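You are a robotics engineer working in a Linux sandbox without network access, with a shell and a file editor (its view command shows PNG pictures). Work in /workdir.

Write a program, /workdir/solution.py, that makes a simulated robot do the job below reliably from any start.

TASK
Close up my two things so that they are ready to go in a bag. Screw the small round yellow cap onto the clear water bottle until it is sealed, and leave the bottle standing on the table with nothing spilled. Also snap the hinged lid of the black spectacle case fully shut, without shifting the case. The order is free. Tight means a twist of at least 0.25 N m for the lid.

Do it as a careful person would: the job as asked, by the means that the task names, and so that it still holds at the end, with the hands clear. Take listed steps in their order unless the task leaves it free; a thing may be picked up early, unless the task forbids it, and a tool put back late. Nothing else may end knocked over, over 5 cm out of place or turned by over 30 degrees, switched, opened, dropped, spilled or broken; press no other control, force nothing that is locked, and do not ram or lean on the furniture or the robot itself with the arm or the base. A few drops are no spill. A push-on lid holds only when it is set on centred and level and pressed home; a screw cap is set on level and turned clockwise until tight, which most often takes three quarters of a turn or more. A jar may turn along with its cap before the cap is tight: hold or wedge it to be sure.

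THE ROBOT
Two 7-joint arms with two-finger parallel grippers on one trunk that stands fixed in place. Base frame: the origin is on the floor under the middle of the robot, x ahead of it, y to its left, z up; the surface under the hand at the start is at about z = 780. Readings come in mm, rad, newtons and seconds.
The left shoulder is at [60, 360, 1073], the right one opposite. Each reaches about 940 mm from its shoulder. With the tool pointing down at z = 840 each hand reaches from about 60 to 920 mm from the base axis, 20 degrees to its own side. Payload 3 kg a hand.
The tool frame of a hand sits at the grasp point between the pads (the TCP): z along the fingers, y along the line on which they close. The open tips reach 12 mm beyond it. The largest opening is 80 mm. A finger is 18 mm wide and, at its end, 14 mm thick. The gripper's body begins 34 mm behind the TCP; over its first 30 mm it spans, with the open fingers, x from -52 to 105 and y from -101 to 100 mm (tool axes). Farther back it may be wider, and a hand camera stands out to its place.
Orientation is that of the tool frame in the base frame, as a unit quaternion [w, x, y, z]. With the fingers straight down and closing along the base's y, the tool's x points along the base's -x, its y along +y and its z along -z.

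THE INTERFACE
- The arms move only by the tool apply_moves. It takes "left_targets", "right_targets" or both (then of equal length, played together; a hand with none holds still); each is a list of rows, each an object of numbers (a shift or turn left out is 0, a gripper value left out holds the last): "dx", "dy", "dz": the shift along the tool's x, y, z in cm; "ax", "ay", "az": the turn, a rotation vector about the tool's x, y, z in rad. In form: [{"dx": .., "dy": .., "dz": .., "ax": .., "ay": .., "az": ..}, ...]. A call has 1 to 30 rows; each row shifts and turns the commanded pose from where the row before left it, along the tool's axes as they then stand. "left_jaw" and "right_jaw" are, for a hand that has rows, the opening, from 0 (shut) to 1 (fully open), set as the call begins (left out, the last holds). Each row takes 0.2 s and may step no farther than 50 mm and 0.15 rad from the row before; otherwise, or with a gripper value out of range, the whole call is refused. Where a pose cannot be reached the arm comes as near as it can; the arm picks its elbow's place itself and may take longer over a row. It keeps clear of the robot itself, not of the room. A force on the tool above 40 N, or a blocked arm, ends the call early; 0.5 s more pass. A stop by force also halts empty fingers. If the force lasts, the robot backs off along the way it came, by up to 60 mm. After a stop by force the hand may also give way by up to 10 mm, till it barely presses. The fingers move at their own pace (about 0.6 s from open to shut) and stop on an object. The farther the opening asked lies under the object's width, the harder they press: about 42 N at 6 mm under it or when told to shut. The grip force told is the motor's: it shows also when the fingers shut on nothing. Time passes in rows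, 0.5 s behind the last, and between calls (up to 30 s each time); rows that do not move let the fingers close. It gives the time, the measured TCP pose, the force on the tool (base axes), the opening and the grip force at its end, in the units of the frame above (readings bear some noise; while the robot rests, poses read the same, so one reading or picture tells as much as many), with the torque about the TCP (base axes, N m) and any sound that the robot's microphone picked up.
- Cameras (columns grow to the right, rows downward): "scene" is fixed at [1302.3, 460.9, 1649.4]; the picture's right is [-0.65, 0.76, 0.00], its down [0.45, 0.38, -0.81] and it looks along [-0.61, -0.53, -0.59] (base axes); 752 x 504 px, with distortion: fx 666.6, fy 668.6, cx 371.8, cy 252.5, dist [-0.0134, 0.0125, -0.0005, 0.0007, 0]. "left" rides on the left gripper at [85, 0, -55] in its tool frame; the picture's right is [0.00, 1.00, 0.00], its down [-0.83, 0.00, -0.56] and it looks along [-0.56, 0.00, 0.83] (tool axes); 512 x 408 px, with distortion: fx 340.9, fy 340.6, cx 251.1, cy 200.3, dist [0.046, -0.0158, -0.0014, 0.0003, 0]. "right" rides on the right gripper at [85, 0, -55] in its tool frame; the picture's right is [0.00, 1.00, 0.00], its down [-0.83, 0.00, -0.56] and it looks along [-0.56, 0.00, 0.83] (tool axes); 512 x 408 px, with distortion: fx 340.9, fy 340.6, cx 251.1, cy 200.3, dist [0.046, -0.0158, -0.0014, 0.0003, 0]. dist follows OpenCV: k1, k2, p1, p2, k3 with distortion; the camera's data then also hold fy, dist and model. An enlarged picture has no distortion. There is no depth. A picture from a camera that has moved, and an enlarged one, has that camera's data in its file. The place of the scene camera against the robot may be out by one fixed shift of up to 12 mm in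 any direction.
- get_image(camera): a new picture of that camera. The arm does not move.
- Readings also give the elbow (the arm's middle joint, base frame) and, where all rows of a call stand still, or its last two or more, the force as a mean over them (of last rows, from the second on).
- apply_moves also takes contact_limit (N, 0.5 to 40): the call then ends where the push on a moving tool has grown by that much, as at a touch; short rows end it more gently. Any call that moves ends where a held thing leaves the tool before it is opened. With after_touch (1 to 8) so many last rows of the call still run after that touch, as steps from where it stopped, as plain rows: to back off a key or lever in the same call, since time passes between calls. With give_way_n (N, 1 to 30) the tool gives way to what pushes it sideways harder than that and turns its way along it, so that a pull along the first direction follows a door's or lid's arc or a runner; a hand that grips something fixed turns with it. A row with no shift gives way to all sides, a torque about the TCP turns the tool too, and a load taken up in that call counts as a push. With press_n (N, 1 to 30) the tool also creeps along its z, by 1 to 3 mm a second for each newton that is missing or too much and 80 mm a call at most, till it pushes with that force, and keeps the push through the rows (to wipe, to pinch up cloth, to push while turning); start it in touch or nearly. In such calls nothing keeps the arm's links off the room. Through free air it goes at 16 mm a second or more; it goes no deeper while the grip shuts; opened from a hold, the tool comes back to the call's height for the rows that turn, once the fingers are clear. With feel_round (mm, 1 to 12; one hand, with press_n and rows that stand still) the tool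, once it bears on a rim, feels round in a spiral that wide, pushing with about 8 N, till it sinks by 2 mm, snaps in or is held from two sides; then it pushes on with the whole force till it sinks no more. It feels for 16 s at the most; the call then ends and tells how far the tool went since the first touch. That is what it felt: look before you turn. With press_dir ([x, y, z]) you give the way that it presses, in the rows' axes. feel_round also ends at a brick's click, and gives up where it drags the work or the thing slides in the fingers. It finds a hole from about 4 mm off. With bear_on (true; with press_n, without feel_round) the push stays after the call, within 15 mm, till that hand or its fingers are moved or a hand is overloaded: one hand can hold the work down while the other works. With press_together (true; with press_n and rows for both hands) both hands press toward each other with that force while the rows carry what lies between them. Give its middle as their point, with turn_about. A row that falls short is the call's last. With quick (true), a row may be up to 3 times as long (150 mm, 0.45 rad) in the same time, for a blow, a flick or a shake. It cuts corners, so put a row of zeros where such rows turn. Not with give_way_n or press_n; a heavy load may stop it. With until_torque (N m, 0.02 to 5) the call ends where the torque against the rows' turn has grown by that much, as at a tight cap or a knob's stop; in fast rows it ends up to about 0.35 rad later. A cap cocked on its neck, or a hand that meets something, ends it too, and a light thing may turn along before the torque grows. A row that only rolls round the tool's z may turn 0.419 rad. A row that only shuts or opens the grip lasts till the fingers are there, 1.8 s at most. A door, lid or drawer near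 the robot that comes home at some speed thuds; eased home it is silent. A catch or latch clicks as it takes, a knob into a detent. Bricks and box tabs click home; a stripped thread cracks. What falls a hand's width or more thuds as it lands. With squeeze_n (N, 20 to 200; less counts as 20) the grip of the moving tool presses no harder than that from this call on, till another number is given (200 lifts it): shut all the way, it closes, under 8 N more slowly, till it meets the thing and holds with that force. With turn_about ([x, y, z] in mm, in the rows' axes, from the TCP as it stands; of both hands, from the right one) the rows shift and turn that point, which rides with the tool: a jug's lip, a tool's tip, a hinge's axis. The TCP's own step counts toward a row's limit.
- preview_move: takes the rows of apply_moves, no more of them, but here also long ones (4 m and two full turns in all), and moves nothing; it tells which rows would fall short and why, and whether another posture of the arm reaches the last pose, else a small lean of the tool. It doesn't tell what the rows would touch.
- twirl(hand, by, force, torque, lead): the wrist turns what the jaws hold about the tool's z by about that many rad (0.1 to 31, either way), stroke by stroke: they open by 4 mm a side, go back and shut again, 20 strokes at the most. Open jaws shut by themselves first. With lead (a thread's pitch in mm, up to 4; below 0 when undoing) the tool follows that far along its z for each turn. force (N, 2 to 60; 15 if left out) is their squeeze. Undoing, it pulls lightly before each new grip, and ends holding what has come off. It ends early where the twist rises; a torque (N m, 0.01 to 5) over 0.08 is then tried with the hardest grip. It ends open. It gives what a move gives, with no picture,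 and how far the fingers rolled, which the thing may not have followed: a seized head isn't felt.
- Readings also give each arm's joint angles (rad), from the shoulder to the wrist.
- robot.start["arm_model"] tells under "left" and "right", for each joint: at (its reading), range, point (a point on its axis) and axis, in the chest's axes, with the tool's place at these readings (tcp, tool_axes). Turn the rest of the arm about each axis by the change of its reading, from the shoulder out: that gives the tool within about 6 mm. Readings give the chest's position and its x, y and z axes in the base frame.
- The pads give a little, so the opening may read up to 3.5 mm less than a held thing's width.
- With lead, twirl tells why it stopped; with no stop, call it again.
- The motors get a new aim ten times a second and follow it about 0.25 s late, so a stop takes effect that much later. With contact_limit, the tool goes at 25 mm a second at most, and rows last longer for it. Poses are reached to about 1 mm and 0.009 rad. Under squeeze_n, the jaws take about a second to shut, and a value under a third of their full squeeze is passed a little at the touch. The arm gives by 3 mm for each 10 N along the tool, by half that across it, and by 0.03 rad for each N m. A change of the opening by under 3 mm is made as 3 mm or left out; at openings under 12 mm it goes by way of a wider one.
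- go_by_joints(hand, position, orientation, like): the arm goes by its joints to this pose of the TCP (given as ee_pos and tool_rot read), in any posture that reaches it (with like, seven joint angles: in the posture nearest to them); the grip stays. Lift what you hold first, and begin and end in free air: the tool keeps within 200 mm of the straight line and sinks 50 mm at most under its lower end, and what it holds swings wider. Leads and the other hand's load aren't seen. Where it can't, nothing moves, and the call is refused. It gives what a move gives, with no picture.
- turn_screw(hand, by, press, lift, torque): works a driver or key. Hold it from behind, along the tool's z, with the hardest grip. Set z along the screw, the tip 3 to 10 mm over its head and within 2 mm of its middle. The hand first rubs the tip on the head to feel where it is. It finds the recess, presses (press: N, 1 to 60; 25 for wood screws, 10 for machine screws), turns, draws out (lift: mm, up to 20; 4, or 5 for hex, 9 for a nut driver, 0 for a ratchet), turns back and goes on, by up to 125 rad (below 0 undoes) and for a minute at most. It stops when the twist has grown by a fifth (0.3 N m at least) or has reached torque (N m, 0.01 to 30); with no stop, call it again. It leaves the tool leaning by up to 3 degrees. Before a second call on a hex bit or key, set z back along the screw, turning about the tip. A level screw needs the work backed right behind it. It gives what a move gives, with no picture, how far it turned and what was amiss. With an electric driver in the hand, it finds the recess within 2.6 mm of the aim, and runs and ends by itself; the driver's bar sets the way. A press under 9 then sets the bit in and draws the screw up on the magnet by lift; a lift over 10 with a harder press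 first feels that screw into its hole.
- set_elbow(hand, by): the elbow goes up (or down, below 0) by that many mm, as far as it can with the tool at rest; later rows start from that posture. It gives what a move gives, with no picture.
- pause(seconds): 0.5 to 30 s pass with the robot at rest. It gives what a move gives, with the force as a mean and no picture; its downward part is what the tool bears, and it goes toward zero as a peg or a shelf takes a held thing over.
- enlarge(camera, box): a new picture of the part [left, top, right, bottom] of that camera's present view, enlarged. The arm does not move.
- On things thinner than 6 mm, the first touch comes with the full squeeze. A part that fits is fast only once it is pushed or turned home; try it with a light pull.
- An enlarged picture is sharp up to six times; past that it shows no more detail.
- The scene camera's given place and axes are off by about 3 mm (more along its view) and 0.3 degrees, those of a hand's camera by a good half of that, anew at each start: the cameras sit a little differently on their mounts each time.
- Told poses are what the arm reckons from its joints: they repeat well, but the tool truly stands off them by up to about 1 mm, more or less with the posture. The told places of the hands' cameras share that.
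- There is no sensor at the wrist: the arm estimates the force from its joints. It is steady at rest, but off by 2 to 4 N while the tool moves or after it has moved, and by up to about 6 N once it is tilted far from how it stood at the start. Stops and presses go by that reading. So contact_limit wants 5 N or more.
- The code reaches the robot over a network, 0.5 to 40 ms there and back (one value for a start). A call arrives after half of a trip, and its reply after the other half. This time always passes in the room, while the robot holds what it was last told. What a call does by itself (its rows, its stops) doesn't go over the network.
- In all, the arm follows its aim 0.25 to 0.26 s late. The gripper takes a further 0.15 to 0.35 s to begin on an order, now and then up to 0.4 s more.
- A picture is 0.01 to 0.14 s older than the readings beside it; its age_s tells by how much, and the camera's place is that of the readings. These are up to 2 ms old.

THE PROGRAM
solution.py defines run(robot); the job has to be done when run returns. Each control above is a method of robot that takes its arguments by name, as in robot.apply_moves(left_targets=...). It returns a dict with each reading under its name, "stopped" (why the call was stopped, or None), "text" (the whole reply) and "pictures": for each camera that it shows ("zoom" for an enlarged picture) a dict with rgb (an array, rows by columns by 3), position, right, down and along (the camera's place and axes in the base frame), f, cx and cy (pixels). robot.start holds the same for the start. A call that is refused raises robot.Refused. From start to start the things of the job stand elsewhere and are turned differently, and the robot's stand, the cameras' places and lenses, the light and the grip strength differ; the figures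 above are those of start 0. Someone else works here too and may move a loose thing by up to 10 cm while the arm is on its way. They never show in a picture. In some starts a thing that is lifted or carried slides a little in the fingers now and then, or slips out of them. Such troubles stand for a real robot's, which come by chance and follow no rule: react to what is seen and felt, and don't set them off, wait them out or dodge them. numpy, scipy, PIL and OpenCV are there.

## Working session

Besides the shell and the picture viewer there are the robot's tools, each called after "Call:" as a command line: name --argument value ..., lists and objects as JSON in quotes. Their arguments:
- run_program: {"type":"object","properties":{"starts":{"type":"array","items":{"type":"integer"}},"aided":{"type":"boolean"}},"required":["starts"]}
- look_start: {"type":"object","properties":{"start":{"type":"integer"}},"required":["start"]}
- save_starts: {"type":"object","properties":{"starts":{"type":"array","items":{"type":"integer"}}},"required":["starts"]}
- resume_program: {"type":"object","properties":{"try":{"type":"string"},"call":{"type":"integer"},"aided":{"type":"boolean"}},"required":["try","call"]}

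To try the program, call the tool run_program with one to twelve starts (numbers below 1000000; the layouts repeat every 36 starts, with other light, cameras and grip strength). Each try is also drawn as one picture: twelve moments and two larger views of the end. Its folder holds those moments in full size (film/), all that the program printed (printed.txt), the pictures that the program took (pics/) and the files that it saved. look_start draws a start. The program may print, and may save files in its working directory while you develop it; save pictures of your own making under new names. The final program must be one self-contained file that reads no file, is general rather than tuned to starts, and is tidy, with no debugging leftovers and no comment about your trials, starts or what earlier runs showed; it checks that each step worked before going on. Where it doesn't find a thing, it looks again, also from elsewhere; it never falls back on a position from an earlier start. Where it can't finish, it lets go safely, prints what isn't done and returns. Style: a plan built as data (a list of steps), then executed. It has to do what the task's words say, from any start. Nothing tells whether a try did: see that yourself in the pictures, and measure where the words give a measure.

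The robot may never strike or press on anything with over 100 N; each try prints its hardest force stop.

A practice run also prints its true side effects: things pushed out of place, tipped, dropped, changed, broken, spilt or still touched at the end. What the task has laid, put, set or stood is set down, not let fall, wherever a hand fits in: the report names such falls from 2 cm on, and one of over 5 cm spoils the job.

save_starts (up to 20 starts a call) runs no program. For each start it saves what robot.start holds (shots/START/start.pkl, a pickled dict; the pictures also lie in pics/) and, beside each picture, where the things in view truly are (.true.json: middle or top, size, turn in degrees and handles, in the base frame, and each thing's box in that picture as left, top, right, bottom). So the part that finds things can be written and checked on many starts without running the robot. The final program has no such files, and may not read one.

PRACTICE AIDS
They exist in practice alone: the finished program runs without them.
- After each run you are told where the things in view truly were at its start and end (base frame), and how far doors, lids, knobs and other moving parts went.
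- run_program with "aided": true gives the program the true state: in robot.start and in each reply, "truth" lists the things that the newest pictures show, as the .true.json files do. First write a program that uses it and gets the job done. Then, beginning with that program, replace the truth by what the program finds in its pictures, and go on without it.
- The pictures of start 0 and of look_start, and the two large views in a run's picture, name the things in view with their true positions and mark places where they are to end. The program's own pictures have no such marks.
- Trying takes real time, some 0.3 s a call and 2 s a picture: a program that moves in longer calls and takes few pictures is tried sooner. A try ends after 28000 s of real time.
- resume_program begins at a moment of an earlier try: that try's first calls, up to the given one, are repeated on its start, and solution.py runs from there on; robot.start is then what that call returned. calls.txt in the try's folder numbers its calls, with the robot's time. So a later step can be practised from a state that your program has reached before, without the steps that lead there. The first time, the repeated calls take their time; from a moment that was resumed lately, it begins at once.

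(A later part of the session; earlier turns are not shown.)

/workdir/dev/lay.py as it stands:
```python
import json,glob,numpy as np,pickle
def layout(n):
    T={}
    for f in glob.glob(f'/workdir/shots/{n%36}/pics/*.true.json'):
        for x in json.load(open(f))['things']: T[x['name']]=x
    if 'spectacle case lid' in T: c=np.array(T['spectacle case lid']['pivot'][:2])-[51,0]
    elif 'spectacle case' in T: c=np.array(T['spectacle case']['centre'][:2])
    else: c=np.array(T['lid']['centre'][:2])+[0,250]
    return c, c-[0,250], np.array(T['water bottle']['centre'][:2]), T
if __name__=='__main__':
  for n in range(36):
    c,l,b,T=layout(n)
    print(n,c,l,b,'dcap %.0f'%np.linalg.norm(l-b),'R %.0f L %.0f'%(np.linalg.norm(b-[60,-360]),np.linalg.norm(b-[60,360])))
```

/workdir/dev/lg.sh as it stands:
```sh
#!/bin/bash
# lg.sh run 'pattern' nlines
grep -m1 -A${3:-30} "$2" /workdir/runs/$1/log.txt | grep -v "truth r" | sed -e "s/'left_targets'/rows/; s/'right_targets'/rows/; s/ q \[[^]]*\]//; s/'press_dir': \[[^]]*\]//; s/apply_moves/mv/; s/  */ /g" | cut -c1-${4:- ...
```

```bash
cd /workdir; python3 dev/sm.py 047 1; grep -E "drift" runs/047_start1015/log.txt | tr '\n' ' '; echo; dev/lg.sh 047_start1015 "STEP bring the cap" 12 200 | grep -E "LOOK|truth|PRINT"; echo ...; dev/lg.sh 047_start1015 "STEP screw" 30 230
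```

```text
1015 L7 carry-l snap :click h59.5/11.4 [Could not bring the cap: the cap doesn't lie as it did.] h59.5/11.0 z992.7 z993.1 tw r 5.009 5.009 strokes: 5 stopped: the grip shut on nothing tw r 0.0 es: 0 stopped: the jaws are shut, and hold nothing z990.1 [Could not screw the cap tight: the cap didn't come down tight.] [Could not find the things: the left hand has no way to its lookout.] [Could not find the things: the left hand has no way to its lookout.] [Could not find the things: the left hand has no way to its lookout.] [Not done: the bottle is not sealed; the bottle is not back where it stood.] [('bring the', [0.0, -1.0], -91.0), ('snap the ', [-7.0, -1.0], -91.0)]
     drift [-3.8  1.4]      drift [-5.7  1.2]      drift [-7.   1.5]      drift [-8.1  0.3] 
 truth l B [[726.0, -137.0, 887.0], 179.0, 0] cap [[790.0, 11.0, 786.0], -90.0, 0] case [[790.0, 260.0, 790.0], -91.0, 0] L [[790.0, 260.0, 817.0], -0.0]
 LOOK ('cap', 'case') missing ['case'] case [790.3 262.4 -1. -0.9] bottle [ 727. -138.2] cap [789. 10.8 786.5 0. 0. ] cpu 0.3
 truth l B [[726.0, -137.0, 887.0], 179.0, 0] cap [[790.0, 11.0, 786.0], -90.0, 0] case [[790.0, 260.0, 790.0], -91.0, 0] L [[790.0, 260.0, 817.0], -0.0]
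 LOOK ('cap',) missing [] case [790.3 262.4 -1. -0.9] bottle [ 727. -138.2] cap [789.5 10.9 786.5 180. 180. ] cpu 0.3
PRINT Could not bring the cap: the cap doesn't lie as it did.
...
STEP screw the cap tight
 161.3 r mv {rows: 1, 'right_jaw': 0.65} tcp [ 711.7 -137.3 1062.8] w 51.7 g 0.2 F [ 0.2 -0.5 -0.1]
 163.7 r go_by_joints {} tcp [ 725.1 -137.4 1067.4] w 51.7 g 0.0 F [ 1.5 -1.2 0.2]
 truth l B [[726.0, -137.0, 887.0], -178.0, 0] cap [[726.0, -137.0, 994.0], -99.0, 0] case [[790.0, 260.0, 790.0], -91.0, 0] L [[790.0, 260.0, 817.0], -0.0]
 LOOK ('bottle',) missing [] case [791. 261.9 -0.8 -1.5] bottle [ 726.6 -136.2] cap [ 726.6 -136.2 993.1 66.6 0. ] cpu 0.1
 165.4 r mv {rows: 5} tcp [ 727.1 -135.9 1000.9] w 51.7 g 0.1 F [-0.7 -1.3 -0.4]
 166.1 r mv {rows: 1, 'squeeze_n': 200} tcp [ 727.1 -136.1 1000.7] w 51.7 g 0.1 F [-0.4 -1.3 -0.8]
 216.8 r twirl {'by': 8.0, 'force': 20, 'lead': 3.0, 'torque': 0.44} tcp [ 726.1 -137. 995. ] w 0.0 g 25.4 F [ 1.8 -1.9 1. ] fingers rolled: 5.009 strokes: 5 stopped: the grip shut on nothing
 217.6 r mv {rows: 1, 'squeeze_n': 200} tcp [ 726.1 -137. 995. ] w 0.0 g 25.5 F [ 1.6 -1.9 0.9]
 219.6 r twirl {'by': 8.0, 'force': 20, 'lead': 3.0, 'torque': 0.34} tcp [ 726.1 -137. 995. ] w 0.0 g 25.4 F [ 1.6 -2. 1.1] fingers rolled: 0.0 strokes: 0 stopped: the jaws are shut, and hold nothing
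 220.7 r mv {rows: 3} tcp [ 725.9 -136.5 1068. ] w 0.0 g 25.7 F [ 0.7 0.1 -0.8]
 truth l B [[749.0, -140.0, 887.0], 126.0, 1] cap [[747.0, -140.0, 990.0], -60.0, 1] case [[790.0, 260.0, 790.0], -91.0, 0] L [[790.0, 260.0, 817.0], -0.0]
 LOOK ('bottle',) missing [] case [791. 261.9 -0.8 -1.5] bottle [ 752.2 -140.8] cap [ 752.2 -140.8 990.1 -148.1 0. ] cpu 0.1
 cpu 0.8
PRINT Could not screw the cap tight: the cap didn't come down tight.
 222.4 r mv {rows: 1, 'right_jaw': 0.375} tcp [ 726. -136.5 1067.9] w 30.0 g 0.1 F [ 0.7 0.2 -0.9]
 223.5 l mv {rows: 1, 'left_jaw': 1.0} tcp [ 718.2 -137.9 877.6] w 79.6 g 0.1 F [-2.7 -3.5 -2.1]
 225.7 l mv {rows: 8} tcp [ 664.1 -137.1 1068. ] w 79.6 g 0.0 F [-2.9 -2.7 -3.2]
STEP find the things
 cpu 0.0
PRINT Could not find the things: the left hand has no way to its lookout.
 226.4 l mv {rows: 1, 'left_jaw': 1.0} tcp [ 663.9 -137.2 1068.2] w 79.6 g 0.0 F [-2.7 -2.6 -2.1]
 227.6 r mv {rows: 1, 'right_jaw': 0.75} tcp [ 726. -136.5 1067.8] w 60.0 g 0.0 F [ 0.7 -0.9 0.1]
STEP find the things
 cpu 0.0
PRINT Could not find the things: the left hand has no way to its lookout.
 228.3 l mv {rows: 1, 'left_jaw': 1.0} tcp [ 663.9 -137.2 1068.2] w 79.6 g 0.1 F [-2.8 -2.7 -2.1]
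 229.4 r mv {rows: 1, 'right_jaw': 1.0} tcp [ 726. -136.5 1067.8] w 80.0 g 0.0 F [ 0.7 -1.2 -0.2]
STEP find the things
```

```bash
cd /workdir; cat build.sh; wc -l src/*; cat src/a_head.py src/b_geom.py src/c_kin.py
```

```text
#!/bin/bash
# build.sh [dev] [extra.py]
cd /workdir
cat src/[a-y]_*.py > solution.py
if [ "$1" = dev ]; then cat src/z_log.py >> solution.py; fi
if [ -n "$2" ]; then cat $2 >> solution.py; fi
python -m py_compile solution.py
   60 src/a_head.py
  128 src/b_geom.py
  123 src/c_kin.py
  426 src/d_vision.py
   94 src/e_motion.py
  245 src/f_routes.py
  589 src/g_job.py
   75 src/z_log.py
 1740 total
"""Screw the yellow cap onto the water bottle and snap the spectacle case shut.

Lengths are in mm and angles in rad, in the base frame unless said otherwise.
A pose is a pair (position, rotation matrix) of a hand's tool frame.
"""
import contextlib
import copy
import itertools
import math
from collections import namedtuple

import cv2
import numpy as np
from scipy.optimize import minimize
from scipy.sparse import csr_matrix
from scipy.sparse.csgraph import dijkstra
from scipy.spatial.transform import Rotation

DEG = math.pi / 180
UP = np.array([0.0, 0.0, 1.0])

# ---------------------------------------------------------------- sizes of the things

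TABLE = 780.0
CAP_RADIUS, CAP_HEIGHT, CAP_BEVEL, CAP_PITCH = 16.0, 13.0, 1.5, 3.0
BOTTLE_RADIUS = 32.0
RING_RADIUS, RING_FOOT, RING_TOP = 15.5, TABLE + 198.1, TABLE + 202.3
MOUTH = TABLE + 213.0                       # top of the bottle's neck
CAP_ON_RIM, CAP_SEATED, CAP_TIGHT = MOUTH + 6.5, MOUTH + 0.1, MOUTH - 2.8       # heights of the cap's middle
CASE_LENGTH, CASE_WIDTH, CASE_HALF_HEIGHT = 165.0, 100.0, 21.0
HINGE_BACK = 51.0                           # from the middle of the case to its hinge
CASE_CORNER = 32.0
CASE_PROFILE = [(0, 0), (6, 14), (12, 19), (23, 21)]  # each half as (inset from its rim, height over it)
# places on the lid as (distance from the hinge, height over the lid's rim)
LID_CREST = (92.0, 21.7)                    # the corner by which the lid is pressed down
LID_PINCH, LID_PINCH_SLOPE = (78.0, 19.5), 9 * DEG    # where the lid's wall is pinched

# ---------------------------------------------------------------- sizes of the robot

FINGERTIP, FINGER_HALF_WIDTH, FULL_OPENING = 12.0, 9.0, 80.0
# two edges where a finger meets its dark pad, in the tool frame, with y counted from the pad's face
PAD_SEAMS = [((10.2, 8.7, 6.0), (10.2, 8.7, -5.0)), ((7.2, 7.8, -6.7), (-2.8, 7.8, -6.7))]
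JOINT_MARGIN = 0.05
STRAIGHT_ELBOW = 0.47                       # the elbow's angle when the arm is at full stretch
# (link, x, y, z, radius): from the shoulder with all joints at zero, y towards the other arm
LINK_BALLS = [(2, 0, 0, 120, 66), (2, 10, 0, 220, 66), (3, 82, 45, 316, 66), (3, 82, -45, 316, 66),
              (3, 10, 0, 400, 64), (4, 0, 0, 480, 62), (4, 0, 55, 550, 48), (4, 0, 85, 620, 46),
              (4, 0, 82, 700, 54), (5, 0, 0, 700, 58), (5, -44, 0, 700, 52), (5, -88, 0, 655, 50),
              (5, -88, 0, 700, 50), (5, -88, 0, 745, 48), (6, -88, 0, 785, 48), (6, -122, -48, 785, 36)]
# (x, y, z, radius) in the tool frame: the gripper's body, the box on it, the camera
HAND_BALLS = [(0, y, z, r) for y in (-78, -39, 0, 39, 78) for z, r in ((-56, 27), (-82, 34))]
HAND_BALLS += [(-38, 0, -48, 20), (-38, 0, -72, 20), (55, 0, -88, 14), (90, 0, -62, 26)]

TRAVEL_HEIGHT = MOUTH + 75                  # from here up the hand clears all the things


class Setback(Exception):
    """A step did not go as it should."""


# ---------------------------------------------------------------- geometry

def unit(v):
    return np.asarray(v, float) / np.linalg.norm(v)


def rot(vector):
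    return Rotation.from_rotvec(vector).as_matrix()


def rotvec(matrix):
    return Rotation.from_matrix(matrix).as_rotvec()


def point(xy, z):
    return np.array([xy[0], xy[1], z], float)


def apart(a, b):
    """Distance between two places, seen from above."""
    return math.hypot(a[0] - b[0], a[1] - b[1])


def bearing(origin, target):
    return math.atan2(target[1] - origin[1], target[0] - origin[0])


def tool(yaw=0.0, tilt=0.0, roll=0.0):
    """Fingers down, then raised by tilt towards the bearing yaw, then rolled about themselves."""
    return rot([0, 0, yaw]) @ rot([0, -tilt, 0]) @ np.diag([-1.0, 1.0, -1.0]) @ rot([0, 0, roll])


def backed(pose, by):
    """The pose drawn back along its fingers."""
    return pose[0] - by * pose[1][:, 2], pose[1]


def raised(pose, height=TRAVEL_HEIGHT):
    return point(pose[0], max(height, pose[0][2])), pose[1]


def alike(a, b):
    return np.linalg.norm(a[0] - b[0]) < 20 and np.linalg.norm(rotvec(a[1].T @ b[1])) < 0.09


def between(a, b, step, turn):
    """Poses after a up to b, at most step and turn apart."""
    twist = rotvec(a[1].T @ b[1])
    count = max(1, math.ceil(np.linalg.norm(b[0] - a[0]) / step), math.ceil(np.linalg.norm(twist) / turn))
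    return [(a[0] + (b[0] - a[0]) * k / count, a[1] @ rot(twist * k / count)) for k in range(1, count + 1)]


# A box with rounded edges; a ball and a post are special cases of it.
Shape = namedtuple("Shape", "centre axes half radius")


def ball(centre, radius):
    return Shape(centre, np.eye(3), np.zeros(3), radius)


def post(xy, foot, top, radius):
    return Shape(point(xy, (foot + top) / 2), np.eye(3), np.array([0, 0, (top - foot) / 2]), radius)


def distance_to(shapes, points):
    """Distance of each point from the nearest shape."""
    nearest = np.full(points.shape[:-1], 1e3)
    for shape in shapes:
        beyond = np.maximum(np.abs((points - shape.centre) @ shape.axes) - shape.half, 0)
        nearest = np.minimum(nearest, np.linalg.norm(beyond, axis=-1) - shape.radius)
    return nearest


def bottle_shapes(xy):
    return [post(xy, TABLE, TABLE + 130, BOTTLE_RADIUS), post(xy, TABLE, TABLE + 165, 25),
            post(xy, TABLE, MOUTH - 10, 17)]


def cap_depth(axis):
    """How far the cap reaches below its middle when its axis points this way."""
    return CAP_RADIUS * math.hypot(axis[0], axis[1]) + CAP_HEIGHT / 2 * abs(axis[2])


class Cap(namedtuple("Cap", "x y z yaw tilt")):
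    """Middle of the cap, and how far its top is tipped from level towards the bearing yaw."""

    @classmethod
    def lying(cls, x, y, yaw=0.0, tilt=0.0):
        return cls(x, y, TABLE + cap_depth([math.sin(tilt), 0, math.cos(tilt)]), yaw, tilt)

    @property
    def centre(self):
        return np.array(self[:3])

    @property
    def axes(self):
        """The last column points from the opening to the top."""
        return rot([0, 0, self.yaw]) @ rot([0, self.tilt, 0])

    @property
    def on_bottle(self):
        return self.z > RING_FOOT


class Case(namedtuple("Case", "x y yaw angle")):
    """Middle of the case, bearing from there to its hinge, and how far the lid stands open."""

    @property
    def axes(self):
        """Columns: towards the hinge, along the hinge, up."""
        return rot([0, 0, self.yaw])

    @property
    def hinge(self):
        return point(self, TABLE + CASE_HALF_HEIGHT) + HINGE_BACK * self.axes[:, 0]

    def lid_axes(self, angle=None):
        return self.axes @ rot([0, self.angle if angle is None else angle, 0])

    def on_lid(self, out, over, along=0.0, angle=None):
        return self.hinge + self.lid_axes(angle) @ [-out, along, over]

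    def shapes(self):
        half = np.array([CASE_WIDTH, CASE_LENGTH, CASE_HALF_HEIGHT]) / 2 - 8
        return [Shape(point(self, TABLE + CASE_HALF_HEIGHT / 2), self.axes, half, 8),
                Shape(self.on_lid(HINGE_BACK, CASE_HALF_HEIGHT / 2), self.lid_axes(), half, 8)]


# ---------------------------------------------------------------- kinematics

class Arm:
    """Kinematics of one arm, and a set of balls that encloses it."""

    def __init__(self, side, start):
        model = start["arm_model"][side]
        self.low, self.high = np.array(model["range"], float).T
        points = np.array(model["point"], float) + start["chest position"]
        axes = np.array([unit(a) for a in model["axis"]])
        tcp = np.array(model["tcp"], float) + start["chest position"]
        frame = Rotation.from_matrix(np.array(model["tool_axes"]).T).as_matrix()
        for j, reading in enumerate(model["at"]):       # turn back to all-zero readings
            back, about = rot(-reading * axes[j]), points[j].copy()
            points[j + 1:] = (points[j + 1:] - about) @ back.T + about
            axes[j + 1:] = axes[j + 1:] @ back.T
            tcp, frame = back @ (tcp - about) + about, back @ frame
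        self.points, self.axes, self.tcp, self.frame = points, axes, tcp, frame
        self.shoulder = points[0]
        self.inward = -np.sign(self.shoulder[1])        # the way to the other arm, along y
        self.skew = np.array([np.cross(np.eye(3), a) for a in axes])
        self.skew2 = self.skew @ self.skew
        links, hand = np.array(LINK_BALLS, float), np.array(HAND_BALLS, float)
        self.ball_link = [b[0] for b in LINK_BALLS] + [6] * len(hand)
        self.ball_at = np.vstack([links[:, 1:4] * [1, self.inward, 1] + self.shoulder, hand[:, :3] @ frame.T + tcp])
        self.ball_radius = np.concatenate([links[:, 4], hand[:, 3]])
        self.ball_floor = np.repeat([TABLE, TABLE - 40], [len(links), len(hand)])   # routes keep the hand off the table

    def links(self, q):
        """Rotation and shift of each link, for joint angles of shape (n, 7)."""
        turn = np.eye(3) + np.sin(q)[..., None, None] * self.skew + (1 - np.cos(q))[..., None, None] * self.skew2
        shift = self.points - (turn @ self.points[..., None])[..., 0]
        for j in range(1, 7):
            shift[:, j] = (turn[:, j - 1] @ shift[:, j, :, None])[..., 0] + shift[:, j - 1]
            turn[:, j] = turn[:, j - 1] @ turn[:, j]
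        return turn, shift

    def balls(self, q):
        turn, shift = self.links(q)
        return (turn[:, self.ball_link] @ self.ball_at[..., None])[..., 0] + shift[:, self.ball_link]

    def shapes(self, q):
        return [ball(*b) for b in zip(self.balls(q[None])[0], self.ball_radius)]

    def clearance(self, q, shapes):
        """How far the arm keeps from the shapes and the table, for each posture."""
        centres = self.balls(q)
        gaps = np.minimum(distance_to(shapes, centres), centres[..., 2] - self.ball_floor)
        return (gaps - self.ball_radius).min(axis=1)

    def solve(self, q, p, R, rounds):
        """Least-motion inverse kinematics from the postures q; also tells which arrive."""
        q = np.array(q, float)
        p, R = np.broadcast_to(p, (len(q), 3)), np.broadcast_to(R, (len(q), 3, 3))
        busy = np.arange(len(q))
        for _ in range(rounds):
            turn, shift = self.links(q[busy])
            at = turn[:, 6] @ self.tcp + shift[:, 6]
            twist = rotvec(R[busy] @ (turn[:, 6] @ self.frame).transpose(0, 2, 1))
            miss = np.concatenate([(p[busy] - at) / 300, twist], 1)
            size = np.linalg.norm(miss, axis=1)
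            axes = (turn @ self.axes[..., None])[..., 0]
            points = (turn @ self.points[..., None])[..., 0] + shift
            J = np.concatenate([np.cross(axes, at[:, None] - points) / 300, axes], 2)
            damped = J.transpose(0, 2, 1) @ J + (1e-3 + 0.05 * size ** 2)[:, None, None] * np.eye(6)
            step = (J @ np.linalg.solve(damped, miss[..., None]))[..., 0]
            q[busy] = np.clip(q[busy] + step, self.low + JOINT_MARGIN, self.high - JOINT_MARGIN)
            busy = busy[size > 3e-3]
            if not len(busy):
                break
        arrived = np.ones(len(q), bool)
        arrived[busy] = False
        return q, arrived

    def spare(self, q, shapes):
        """What each posture has to spare, in mm: the least of its room, its reach and its joints' travel."""
        travel = np.minimum(q - self.low, self.high - q).min(axis=1) - JOINT_MARGIN
        reach = np.maximum(0, q[:, 3] - STRAIGHT_ELBOW) ** 2
        return np.minimum.reduce([self.clearance(q, shapes), 90 * reach, 100 * travel])


# A way for one hand: its cost and its poses, of which the first is in free air.
Route = namedtuple("Route", "cost poses")
Planned = namedtuple("Planned", "cost route posture final_posture")

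# postures from which the search sets out: elbow up, in or out, with the wrist straight or turned over
UPRIGHT_SEEDS = [(0.3 - 0.7 * swing, 0.4, swing, 1.7, 0.0, 1.0, roll)
                 for swing in (-0.6, 0.0, 0.6) for roll in (-2.6, -0.8, 1.0)]
OVERTURNED_SEEDS = [(0.4 - 0.7 * swing, 0.5, swing, 2.0, wrist, 1.2, roll)
                    for swing in (-0.6, 0.0, 0.6) for wrist in (-2.1, 2.1) for roll in (-1.0, 0.3)]
# what a route must have to spare: to choose a place for it, to count on it, to set out on it, to go on with it
AMPLE, ENOUGH, SLIGHT, BARE = 16.0, 10.0, 6.0, 3.0


def plan(arm, routes, shapes, least, seeds=UPRIGHT_SEEDS, now=None):
    """The best route and the posture to begin it in, or None. With now, the way there counts too."""
    if not routes:
        return None
    ways = [r.poses[:1] + [m for a, b in zip(r.poses, r.poses[1:]) for m in between(a, b, 45, 0.4)] for r in routes]
    which = np.repeat(np.arange(len(routes)), len(seeds))
    q = first = np.tile(np.array(seeds, float), (len(routes), 1))
    spare = np.full(len(q), 1e3)
    for k in range(max(map(len, ways))):
        p, R = (np.array([way[min(k, len(way) - 1)][i] for way in ways])[which] for i in (0, 1))
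        q, good = arm.solve(q, p, R, 12 if k else 40)
        first = first if k else q
        spare = np.minimum(spare, arm.spare(q, shapes))
        good &= spare > least
        if not good.any():
            return None
        which, q, first, spare = (a[good] for a in (which, q, first, spare))
    cost = np.array([r.cost for r in routes])[which] + np.maximum(0, 35 - spare) / 12 + 0.3 * np.abs(first[:, 2])
    if now is not None:
        cost += 0.08 * np.abs(first - now).sum(axis=1)
    for i in np.argsort(cost)[:40]:
        if now is not None:
            on_the_way = arm.clearance(np.linspace(now, first[i], 16), shapes)
            if on_the_way.min() < min(25.0, on_the_way[0] - 3, on_the_way[-1] - 3):
                continue
        return Planned(cost[i], routes[which[i]], first[i], q[i])
    return None
```

```bash
cd /workdir; cat src/d_vision.py
```

```text
# ---------------------------------------------------------------- pictures

WOOD = np.array([165.0, 112.0, 72.0], np.float32)       # every picture is balanced to this desk colour
DESK_X, DESK_Y = (340.0, 1100.0), (-620.0, 620.0)       # the part of the desk that is searched


def ramp(values, zero, one):
    return np.clip((values - zero) / (one - zero), 0, 1)


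def white_balance(picture):
    """Gains that bring the desk's wood in this picture to WOOD."""
    rgb = picture["rgb"].reshape(-1, 3).astype(np.float32) + 1
    r, g, b = rgb.T
    woody = (r > 1.15 * g) & (r < 2 * g) & (g > 1.15 * b) & (g < 2.3 * b) & (r > 60)
    return WOOD / np.median(rgb[woody], axis=0) if woody.mean() > 0.03 else np.ones(3, np.float32)


def desk_grid(cell, height):
    x, y = np.meshgrid(np.arange(*DESK_X, cell), np.arange(*DESK_Y, cell), indexing="ij")
    return np.stack([x, y, np.full_like(x, height)], axis=-1)


class View:
    """A picture, its camera, and maps of what its pixels look like."""

    def __init__(self, picture, gains, shift=0.0, screens=()):
        self.position = np.array(picture["position"], float) + shift
        self.axes = np.array([picture[k] for k in ("right", "down", "along")], float)
        self.focal = np.array([picture["f"], picture.get("fy", picture["f"])], float)
        self.centre = np.array([picture["cx"], picture["cy"]], float)
        self.distortion = picture.get("dist")
        self.rgb = cv2.GaussianBlur(picture["rgb"].astype(np.float32), (0, 0), 0.6) * gains.astype(np.float32)
        self.clear = np.ones(self.rgb.shape[:2], np.float32)        # 0 where the robot is in the way
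        self.clear = self.without(screens).clear
        r, g, b = np.moveaxis(self.rgb, -1, 0)
        total = r + g + b + 20
        wood_hue = (WOOD[1] - WOOD[2]) / (WOOD[0] - WOOD[2])
        warmth, light = (r - b) / (r + b + 12), total / (WOOD.sum() + 20)
        off_wood = np.linalg.norm(self.rgb / total[..., None] - WOOD / (WOOD.sum() + 20), axis=2)
        self.maps = {
            "yellow": ramp((g - b - wood_hue * (r - b) - 3 * np.maximum(0, g - r)) / total, 0.01, 0.11),
            "black": ramp(np.abs(warmth), 0.34, 0.14) * ramp(light, 1.05, 0.75),
            "pale": np.maximum(ramp(warmth, 0.25, 0.12) * ramp(light, 0.8, 1.1), ramp((g - r) / total, 0.02, 0.08)),
            "wood": ramp(off_wood, 0.085, 0.06) * ramp(light, 0.58, 0.68),
        }

    def without(self, solids):
        """The same view with what these convex solids cover left out."""
        view = copy.copy(self)
        view.clear = self.clear.copy()
        for corners in solids:
            if self.depth(corners).min() > 15:
                cv2.fillConvexPoly(view.clear, np.round(self.hull(corners)).astype(np.int32), 0)
        return view

    def depth(self, points):
        return (points - self.position) @ self.axes[2]

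    def scale(self, place):
        """Pixels to a mm at this place."""
        return self.focal[0] / max(self.depth(place), 20.0)

    def project(self, points):
        local = (points - self.position) @ self.axes.T
        xy = local[..., :2] / np.maximum(local[..., 2:], 1.0)
        if self.distortion is not None:
            k1, k2, p1, p2, k3 = self.distortion
            x, y = np.clip(xy[..., 0], -1, 1), np.clip(xy[..., 1], -1, 1)
            r2 = x * x + y * y
            radial = r2 * (k1 + r2 * (k2 + r2 * k3))
            xy = xy + np.stack([x * radial + 2 * p1 * x * y + p2 * (r2 + 2 * x * x),
                                y * radial + 2 * p2 * x * y + p1 * (r2 + 2 * y * y)], axis=-1)
        return np.clip(xy * self.focal + self.centre, -5000, 5000)

    def on_level(self, pixel, height):
        """About where a pixel's ray meets a level plane."""
        ray = np.append((pixel - self.centre) / self.focal, 1) @ self.axes
        return self.position + ray * (height - self.position[2]) / min(ray[2], -0.05)

    def hull(self, points):
        return cv2.convexHull(self.project(points).astype(np.float32))[:, 0].astype(float)

    @staticmethod
    def sample(image, pixels):
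        """The image at pixels of shape (rows, columns, 2); zero outside it."""
        return cv2.remap(image, pixels.astype(np.float32), None, cv2.INTER_LINEAR)

    def at(self, image, points):
        """One of the view's maps where these points appear."""
        return self.sample(image, self.project(points)[None])[0]

    def shows(self, points):
        """The share of these points that nothing hides and that lie in the picture."""
        return float(self.at(self.clear, points).mean())


def finger_screens(pose, width):
    """The corners of the four convex pieces that enclose a hand's fingers."""
    sections = [(13, -1, 16), (-10, -1, 17), (-40, 6, 36)]      # z, and from where to where outside the gap
    return [np.array([pose[0] + pose[1] @ [x, side * (width / 2 + y), z]
                      for z, *span in pair for y in span for x in (-10, 10)])
            for side in (1, -1) for pair in zip(sections, sections[1:])]


def mount_error(view, pose, width):
    """How far a hand's camera sits off its told place, in the tool frame: seen from the seams of its pads."""
    seam = np.vstack([np.linspace(a, b, 6) for a, b in PAD_SEAMS]) + [0, width / 2, 0]
    sides = np.array([np.vstack([(seam + [0, across, 0]) * [1, side, 1] for side in (1, -1)]) for across in (0.6, -0.6)])
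    light = np.log(cv2.GaussianBlur(view.rgb.sum(axis=2), (0, 0), 1.5) + 30)
    error = np.zeros(3)
    for step in (1.0, 0.15):
        tries = error + step * np.mgrid[-8:9, -8:9, -8:9].reshape(3, -1).T
        pale, dark = (view.sample(light, view.project(pose[0] + (points - tries[:, None]) @ pose[1].T)) for points in sides)
        error = tries[np.argmax((pale - dark).mean(axis=1) - (pale - dark).std(axis=1) / 2)]
    return error


# ---------------------------------------------------------------- fitting outlines to pictures

def circle(radius, height, count=24):
    turn = np.linspace(0, 2 * math.pi, count, endpoint=False)
    return np.stack([radius * np.cos(turn), radius * np.sin(turn), np.full(count, height)], axis=1)


def disc(radius, cell, height):
    x, y = np.mgrid[-radius:radius + cell:cell, -radius:radius + cell:cell].reshape(2, -1)
    return np.column_stack([x, y, np.full(len(x), height)])[np.hypot(x, y) <= radius]


def drum(radius, height):
    return np.vstack([circle(radius, 0), circle(radius, height)])


def half_case():
    """Points on one half of the case as (towards the hinge, along it, over the rim), from the hinge."""
    turn = (np.arange(20) // 5 + np.arange(20) % 5 / 4) * math.pi / 2
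    corner = np.sign(np.stack([np.cos(turn[2::5]), np.sin(turn[2::5])], 1)).repeat(5, axis=0)
    rim = corner * (np.array([CASE_WIDTH, CASE_LENGTH]) / 2 - CASE_CORNER)
    outward = np.stack([np.cos(turn), np.sin(turn)], 1)
    return np.vstack([np.column_stack([rim + (CASE_CORNER - inset) * outward - [HINGE_BACK, 0], np.full(20, over)])
                      for inset, over in CASE_PROFILE])


CAP_POINTS = np.vstack([drum(CAP_RADIUS, CAP_HEIGHT - CAP_BEVEL), circle(CAP_RADIUS - CAP_BEVEL, CAP_HEIGHT)])
CAP_POINTS -= CAP_HEIGHT / 2 * UP
RING_POINTS = drum(RING_RADIUS, RING_TOP - RING_FOOT)
HALF_CASE = half_case()
GLOBE = np.vstack([circle(math.cos(a), math.sin(a), 10) for a in np.linspace(-1.3, 1.3, 5)])


def cap_solids(cap):
    return [cap.centre + CAP_POINTS @ cap.axes.T]


def case_solids(values):
    case = Case(*values)
    return [case.hinge + HALF_CASE * [1, 1, -1] @ case.axes.T, case.hinge + HALF_CASE @ case.lid_axes().T]


def bottle_solids(xy):
    body = np.vstack([drum(BOTTLE_RADIUS + 3, 140), circle(RING_RADIUS + 4, MOUTH - TABLE)])
    return [body + point(xy, TABLE)]


def outline(view, solids, count=64):
    """Points round the joint outline of convex solids, with their outward normals and spacing."""
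    hulls = [view.hull(points) for points in solids]
    sides = [np.roll(hull, -1, axis=0) - hull for hull in hulls]
    lengths = [np.linalg.norm(side, axis=1) + 1e-9 for side in sides]
    normals = [side[:, ::-1] * [1, -1] / length[:, None] for side, length in zip(sides, lengths)]
    parts = []
    for i, (hull, side, length) in enumerate(zip(hulls, sides, lengths)):
        ends = np.cumsum(length)
        along = (np.arange(count) + 0.5) * ends[-1] / count
        k = np.searchsorted(ends, along)
        at = hull[k] + side[k] * (1 - (ends[k] - along) / length[k])[:, None]
        share = np.ones(count)
        for j in range(len(hulls)):
            if j != i:
                share *= ramp((at @ normals[j].T - (hulls[j] * normals[j]).sum(1)).max(axis=1), 0, 3)
        parts.append((at, normals[i][k], share * ends[-1] / count))
    return [np.concatenate(column) for column in zip(*parts)]


# What is fitted: its colour, its solids for given values, what change of each value counts as a mm,
# which side of the outline is used (1 the camera's, -1 the far one, 0 all), and the least quality.
Model = namedtuple("Model", "colour solids units side least")
Sighting = namedtuple("Sighting", "values quality seen")

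CASE = Model("black", case_solids, (1, 1, 0.8 * DEG, 0.8 * DEG), 0, 0.6)
STILL_CAP = Model("yellow", lambda values: cap_solids(Cap.lying(*values)), (1, 1, 0, 0), 0, 0.87)
ROLLING_CAP = STILL_CAP._replace(units=(1, 1, 3 * DEG, 0))
RING = Model("yellow", lambda xy: [RING_POINTS + point(xy, RING_FOOT)], (1, 1), 1, 0.75)


def edge_evidence(view, model, values, reach):
    """For each point of the outline: how the colour falls across it, and its share, in view or not."""
    solids = model.solids(values)
    at, normal, length = outline(view, solids)
    if model.side:
        top, foot = view.project(solids[0].mean(axis=0) + [UP, -UP])
        length = length * ramp(model.side * normal @ (foot - top) / (np.linalg.norm(foot - top) + 1e-9), -0.3, -0.1)
    offsets = np.array([-1, -0.5, -0.2, 0.2, 0.5, 1])[:, None, None]
    pixels = at + offsets * max(reach * view.scale(solids[0][0]), 2.0) * normal
    across = view.sample(view.maps[model.colour], pixels)
    return across[:3] - across[:2:-1], length * view.sample(view.clear, pixels).min(axis=0) / (length.sum() + 1e-9)


def fit(views, model, start, reaches):
    """Moves a model until its outline lies on the edge of its colour, searching ever less widely.

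    The quality is the share of the visible outline that is a true edge.
    """
    values, steps = np.array(start, float), np.diag(model.units)[np.nonzero(model.units)]
    for reach in reaches:
        def loss(change):
            evidence = (edge_evidence(view, model, values + change @ steps, reach) for view in views)
            return -sum(falls.mean(axis=0) @ shares for falls, shares in evidence)
        spans = [np.arange(-3, 4) * reach / 2 if i < 2 and reach == reaches[0] else [0.0] for i in range(len(steps))]
        first = min(map(np.array, itertools.product(*spans)), key=lambda change: loss(change) + change @ change / 2e3)
        simplex = first + np.vstack([np.zeros(len(steps)), 0.5 * reach * np.eye(len(steps))])
        best = minimize(loss, simplex[0], method="Nelder-Mead",
                        options=dict(initial_simplex=simplex, xatol=0.04 * reach, fatol=1, maxfev=220))
        values = values + best.x @ steps
    evidence = [edge_evidence(view, model, values, reaches[-1]) for view in views]
    good = sum(shares @ (falls.max(axis=0) > 0.3) for falls, shares in evidence)
    seen = [shares.sum() for _, shares in evidence]
    return Sighting(values, good / max(sum(seen), 1e-6), max(seen))


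# ---------------------------------------------------------------- where the things may be

def yellow_spots(view, height, inner, count):
    """Places where a level disc or ring of the cap's size at this height looks yellow, and its rim doesn't."""
    grid = desk_grid(2.0, height)
    yellow = view.sample(view.maps["yellow"] * view.clear, view.project(grid))
    radius = 2 * np.hypot(*np.mgrid[-18:19, -18:19])
    spot, rim = (radius >= inner) & (radius <= CAP_RADIUS + 1), (radius >= 26) & (radius <= 34)
    score = cv2.filter2D(yellow, -1, spot / spot.sum() - rim / rim.sum())
    rows, columns = np.nonzero((score >= cv2.dilate(score, np.ones((13, 13)))) & (score > 0.04))
    return [grid[rows[i], columns[i], :2] for i in np.argsort(-score[rows, columns])[:count]]


def bottle_body(views, xy):
    """How far the views agree that the bottle's pale body stands there; black things may hide it."""
    body = np.vstack([circle(18, z) for z in np.linspace(20, 120, 6)]) + point(xy, TABLE)
    shares = [(view.at(view.maps["pale"] * view.clear, body).mean(),
               view.at((1 - view.maps["black"] * (1 - view.maps["pale"])) * view.clear, body).mean()) for view in views]
    return min([pale / shown for pale, shown in shares if shown > 0.3], default=0.0)


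def case_guesses(view):
    """Poses of the case whose outline best covers a black patch in the picture."""
    black = cv2.morphologyEx((view.maps["black"] * view.clear > 0.5).astype(np.uint8), cv2.MORPH_CLOSE, np.ones((3, 3)))
    count, labels, stats, centres = cv2.connectedComponentsWithStats(cv2.morphologyEx(black, cv2.MORPH_OPEN, np.ones((7, 7))))
    ranked = []
    for patch in range(1, count):
        middle = view.on_level(centres[patch], TABLE + 35)
        area = stats[patch, cv2.CC_STAT_AREA] / view.scale(middle) ** 2 / (CASE_LENGTH * CASE_WIDTH)
        if not (0.4 < area < 3 and DESK_X[0] < middle[0] < DESK_X[1] and DESK_Y[0] < middle[1] < DESK_Y[1]):
            continue
        for yaw in range(-180, 180, 20):
            for angle in (0, 50, 100):
                case = Case(middle[0], middle[1], yaw * DEG, angle * DEG)
                for _ in range(3):
                    drawn, tried = np.zeros_like(black), case
                    for points in case_solids(case):
                        cv2.fillConvexPoly(drawn, np.round(view.hull(points)).astype(np.int32), 1)
                    drawn[view.clear == 0] = 0
                    m = cv2.moments(drawn, True)
                    off = middle - view.on_level(np.array([m["m10"], m["m01"]]) / max(m["m00"], 1), TABLE + 35)
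                    case = case._replace(x=case.x + off[0], y=case.y + off[1])
                shared = np.count_nonzero(labels[drawn > 0] == patch)
                ranked.append((shared / (m["m00"] + stats[patch, cv2.CC_STAT_AREA] - shared), tried))
    return [case for overlap, case in sorted(ranked, reverse=True)[:4] if overlap > 0.55]


def yellow_middle(view, place):
    """The middle of the yellow patch about this place, on its level."""
    for _ in range(3):
        grid = place + disc(28, 2.0, 0)
        place = np.average(grid, axis=0, weights=view.at(view.maps["yellow"] * view.clear, grid) + 1e-6)
    return place[:2]


def facing(view, cap):
    """1 if the cap's top looks straight at the camera, -1 if its opening does."""
    return unit(view.position - cap.centre) @ cap.axes[:, 2]


def looks_hollow(view, cap):
    """Whether the face that the cap turns to the camera is unevenly lit, as its inside is and its top isn't."""
    face = disc(11.5, 0.5, math.copysign(CAP_HEIGHT / 2, facing(view, cap)))
    light = np.log(view.at(cv2.GaussianBlur(view.rgb[..., 1], (0, 0), 1.0), cap.centre + face @ cap.axes.T) + 10)
    return np.std(light - face @ np.linalg.lstsq(face, light, rcond=None)[0]) > 0.045


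def cap_at(views, xy, last):
    """The cap as it lies near this place, or None. It may take two views to tell whether it is flat or on its side."""
    def fits(model, *lie):
        starts = [yellow_middle(view, Cap.lying(*xy, *lie).centre) for view in views]
        found = [fit([view], model, [*start, *lie], (5, 2, 1.5)) for view, start in zip(views, starts)]
        return [(view, each) for view, each in zip(views, found) if each.seen > 0.25]
    found = fits(STILL_CAP, last.yaw, last.tilt) if last and not last.on_bottle and apart(last, xy) < 20 else []
    known = bool(found) and all(each.quality > STILL_CAP.least for _, each in found)
    if not known:
        choices = [fits(STILL_CAP, 0.0, 0.0)] + [fits(ROLLING_CAP, yaw * DEG, math.pi / 2) for yaw in range(0, 180, 45)]
        found = max(choices, key=lambda found: sum(each.quality - 0.02 * each.values[3] for _, each in found))
    caps = [(view, Cap.lying(*each.values)) for view, each in found if each.quality > STILL_CAP.least]
    if not caps:
        return None
    caps_by_face = sorted(caps, key=lambda pair: abs(facing(*pair)))
    cap = caps[0][1]._replace(yaw=caps_by_face[0][1].yaw)
    view, faced = caps_by_face[-1]
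    if (not known or abs(facing(view, faced)) > 0.4) and looks_hollow(view, faced) == (facing(view, cap) > 0):
        return cap._replace(yaw=cap.yaw + math.pi, tilt=math.pi - cap.tilt)
    return cap


def cap_on(view, bottle):
    """The cap as it sits on the bottle, level or askew, or None."""
    grid = point(bottle, MOUTH) + np.moveaxis(np.mgrid[-30:31, -30:31, 0:1], 0, -1)[:, :, 0]
    yellow = (view.sample(view.maps["yellow"] * view.clear, view.project(grid)) > 0.15).astype(np.uint8)
    patch = cv2.morphologyEx(yellow, cv2.MORPH_OPEN, cv2.getStructuringElement(cv2.MORPH_ELLIPSE, (13, 13))) > 0
    if patch[22:39, 22:39].mean() < 0.4:
        return None
    middle = grid[patch].mean(axis=0)
    level = Model("yellow", lambda z: cap_solids(Cap(*bottle, z[0], 0, 0)), (1,), -1, 0.7)
    found = fit([view], level, [CAP_SEATED], (6, 2, 1.5))
    if found.quality > level.least:
        return Cap(*bottle, found.values[0], bearing(bottle, middle), 0.0)
    return Cap(*middle, bearing(bottle, middle), 40 * DEG)


def sag(view, place):
    """How far the lower edge of a held cap or ring hangs under that place, or None if it isn't seen."""
    turns = bearing(place, view.position) + np.linspace(-0.6, 0.6, 9)
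    face = place + CAP_RADIUS * np.column_stack([np.cos(turns), np.sin(turns), 0 * turns])
    drops = np.arange(-7, 20, 0.25)
    yellow = view.sample(view.maps["yellow"], view.project(face - drops[:, None, None] * UP)).mean(axis=1)
    falls = np.convolve(yellow, np.repeat([-0.125, 0.125], 8), "valid") * (1 - np.abs(drops[7:-8]) / 40)
    return drops[7 + np.argmax(falls)] if falls.max() > 0.15 else None


def find_case(views, last):
    """The case, near where it was last seen or else anywhere."""
    fits = [fit(views, CASE, last, (9, 3))] if last else []
    if not fits or fits[0].quality < 0.85:
        fits += [fit(views, CASE, guess, (9, 3)) for view in views for guess in case_guesses(view)]
    fits = [found for found in fits if found.quality > CASE.least and found.seen > 0.6]
    return Case(*max(fits, key=lambda found: found.quality).values) if fits else None


class Eyes:
    """The two hand cameras."""

    def __init__(self, robot, hands):
        self.robot, self.hands = robot, hands
        self.gains, self.mounts = {}, {}
        for hand in hands:
            picture = robot.start["pictures"][hand.side]
            self.gains[hand] = white_balance(picture)
            self.mounts[hand] = mount_error(View(picture, self.gains[hand]), hand.pose, hand.width)

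    def develop(self, hand, picture):
        screens = finger_screens(hand.pose, hand.width)
        for other in self.hands:
            if other is not hand and other.pose[0][2] > RING_FOOT:
                screens += finger_screens(other.pose, other.width)
                screens += [b.centre + b.radius * GLOBE for b in other.arm.shapes(other.posture)]
        view = View(picture, self.gains[hand], hand.pose[1] @ self.mounts[hand], screens)
        view.hand = hand
        return view

    def look(self, hand):
        return self.develop(hand, self.robot.get_image(camera=hand.side)["pictures"][hand.side])

    def closer(self, view, place):
        """An enlarged picture round the place."""
        size = np.array(view.clear.shape[::-1])
        half = size / 2 * np.clip(70 * view.scale(place) / size[1], 1 / 6, 1)
        middle = np.clip(view.project(place), half, size - half)
        box = np.concatenate([middle - half, middle + half]).round().tolist()
        return self.develop(view.hand, self.robot.enlarge(camera=view.hand.side, box=box)["pictures"]["zoom"])

    def close_ups(self, views, model, guesses, screens=()):
        """Yields the likeliest guesses, each with its enlarged pictures; these are taken as they are asked for."""
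        rough = [fit([view.without(screens)], model, guess, (5, 2)) for view, guess in guesses]
        views, tried = [view.without(screens) for view in views], []
        for xy, quality, seen in sorted(rough, key=lambda found: -found.quality * min(found.seen, 0.7)):
            if quality < 0.35 or seen < 0.25 or len(tried) == 4 or any(apart(xy, other) < 12 for other in tried):
                continue
            tried.append(xy)
            points = model.solids(xy)[0]
            ranked = sorted(views, key=lambda view: -view.scale(points[0]) * view.shows(points) ** 2)
            yield xy, (self.closer(view, points.mean(axis=0)).without(screens) for view in ranked if view.shows(points) > 0.25)

    def find_cap(self, views, screens, last):
        """The cap on the desk, or None."""
        guesses = [(view, [*xy, 0, 0]) for view in views
                   for xy in yellow_spots(view.without(screens), TABLE + CAP_HEIGHT / 2, 0, 4)]
        caps = (cap_at(list(close), xy[:2], last) for xy, close in self.close_ups(views, STILL_CAP, guesses, screens))
        return next(filter(None, caps), None)

    def find_bottle(self, views, last):
        """Where the bottle stands, and the cap if that is on it. A cap that sits askew may hide the ring."""
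        def close_ups():
            if last is not None:
                yield from self.close_ups(views, RING, [(view, last) for view in views])
            yield from self.close_ups(views, RING, [
                (view, xy) for view in views for height, inner in ((RING_TOP - 2, 13), (MOUTH - 5, 0))
                for xy in yellow_spots(view, height, inner, 12) if bottle_body(views, xy) > 0.55])
        for xy, close in close_ups():
            for view in close:
                ring = fit([view], RING, xy, (5, 2, 1.5))
                if ring.quality > RING.least and ring.seen > 0.25:
                    return ring.values, cap_on(view, ring.values)
        if last is not None and bottle_body(views, last) > 0.55:
            for view in views:
                cap = cap_on(view, last)
                if cap is not None:
                    return last, cap
        return None, None
```

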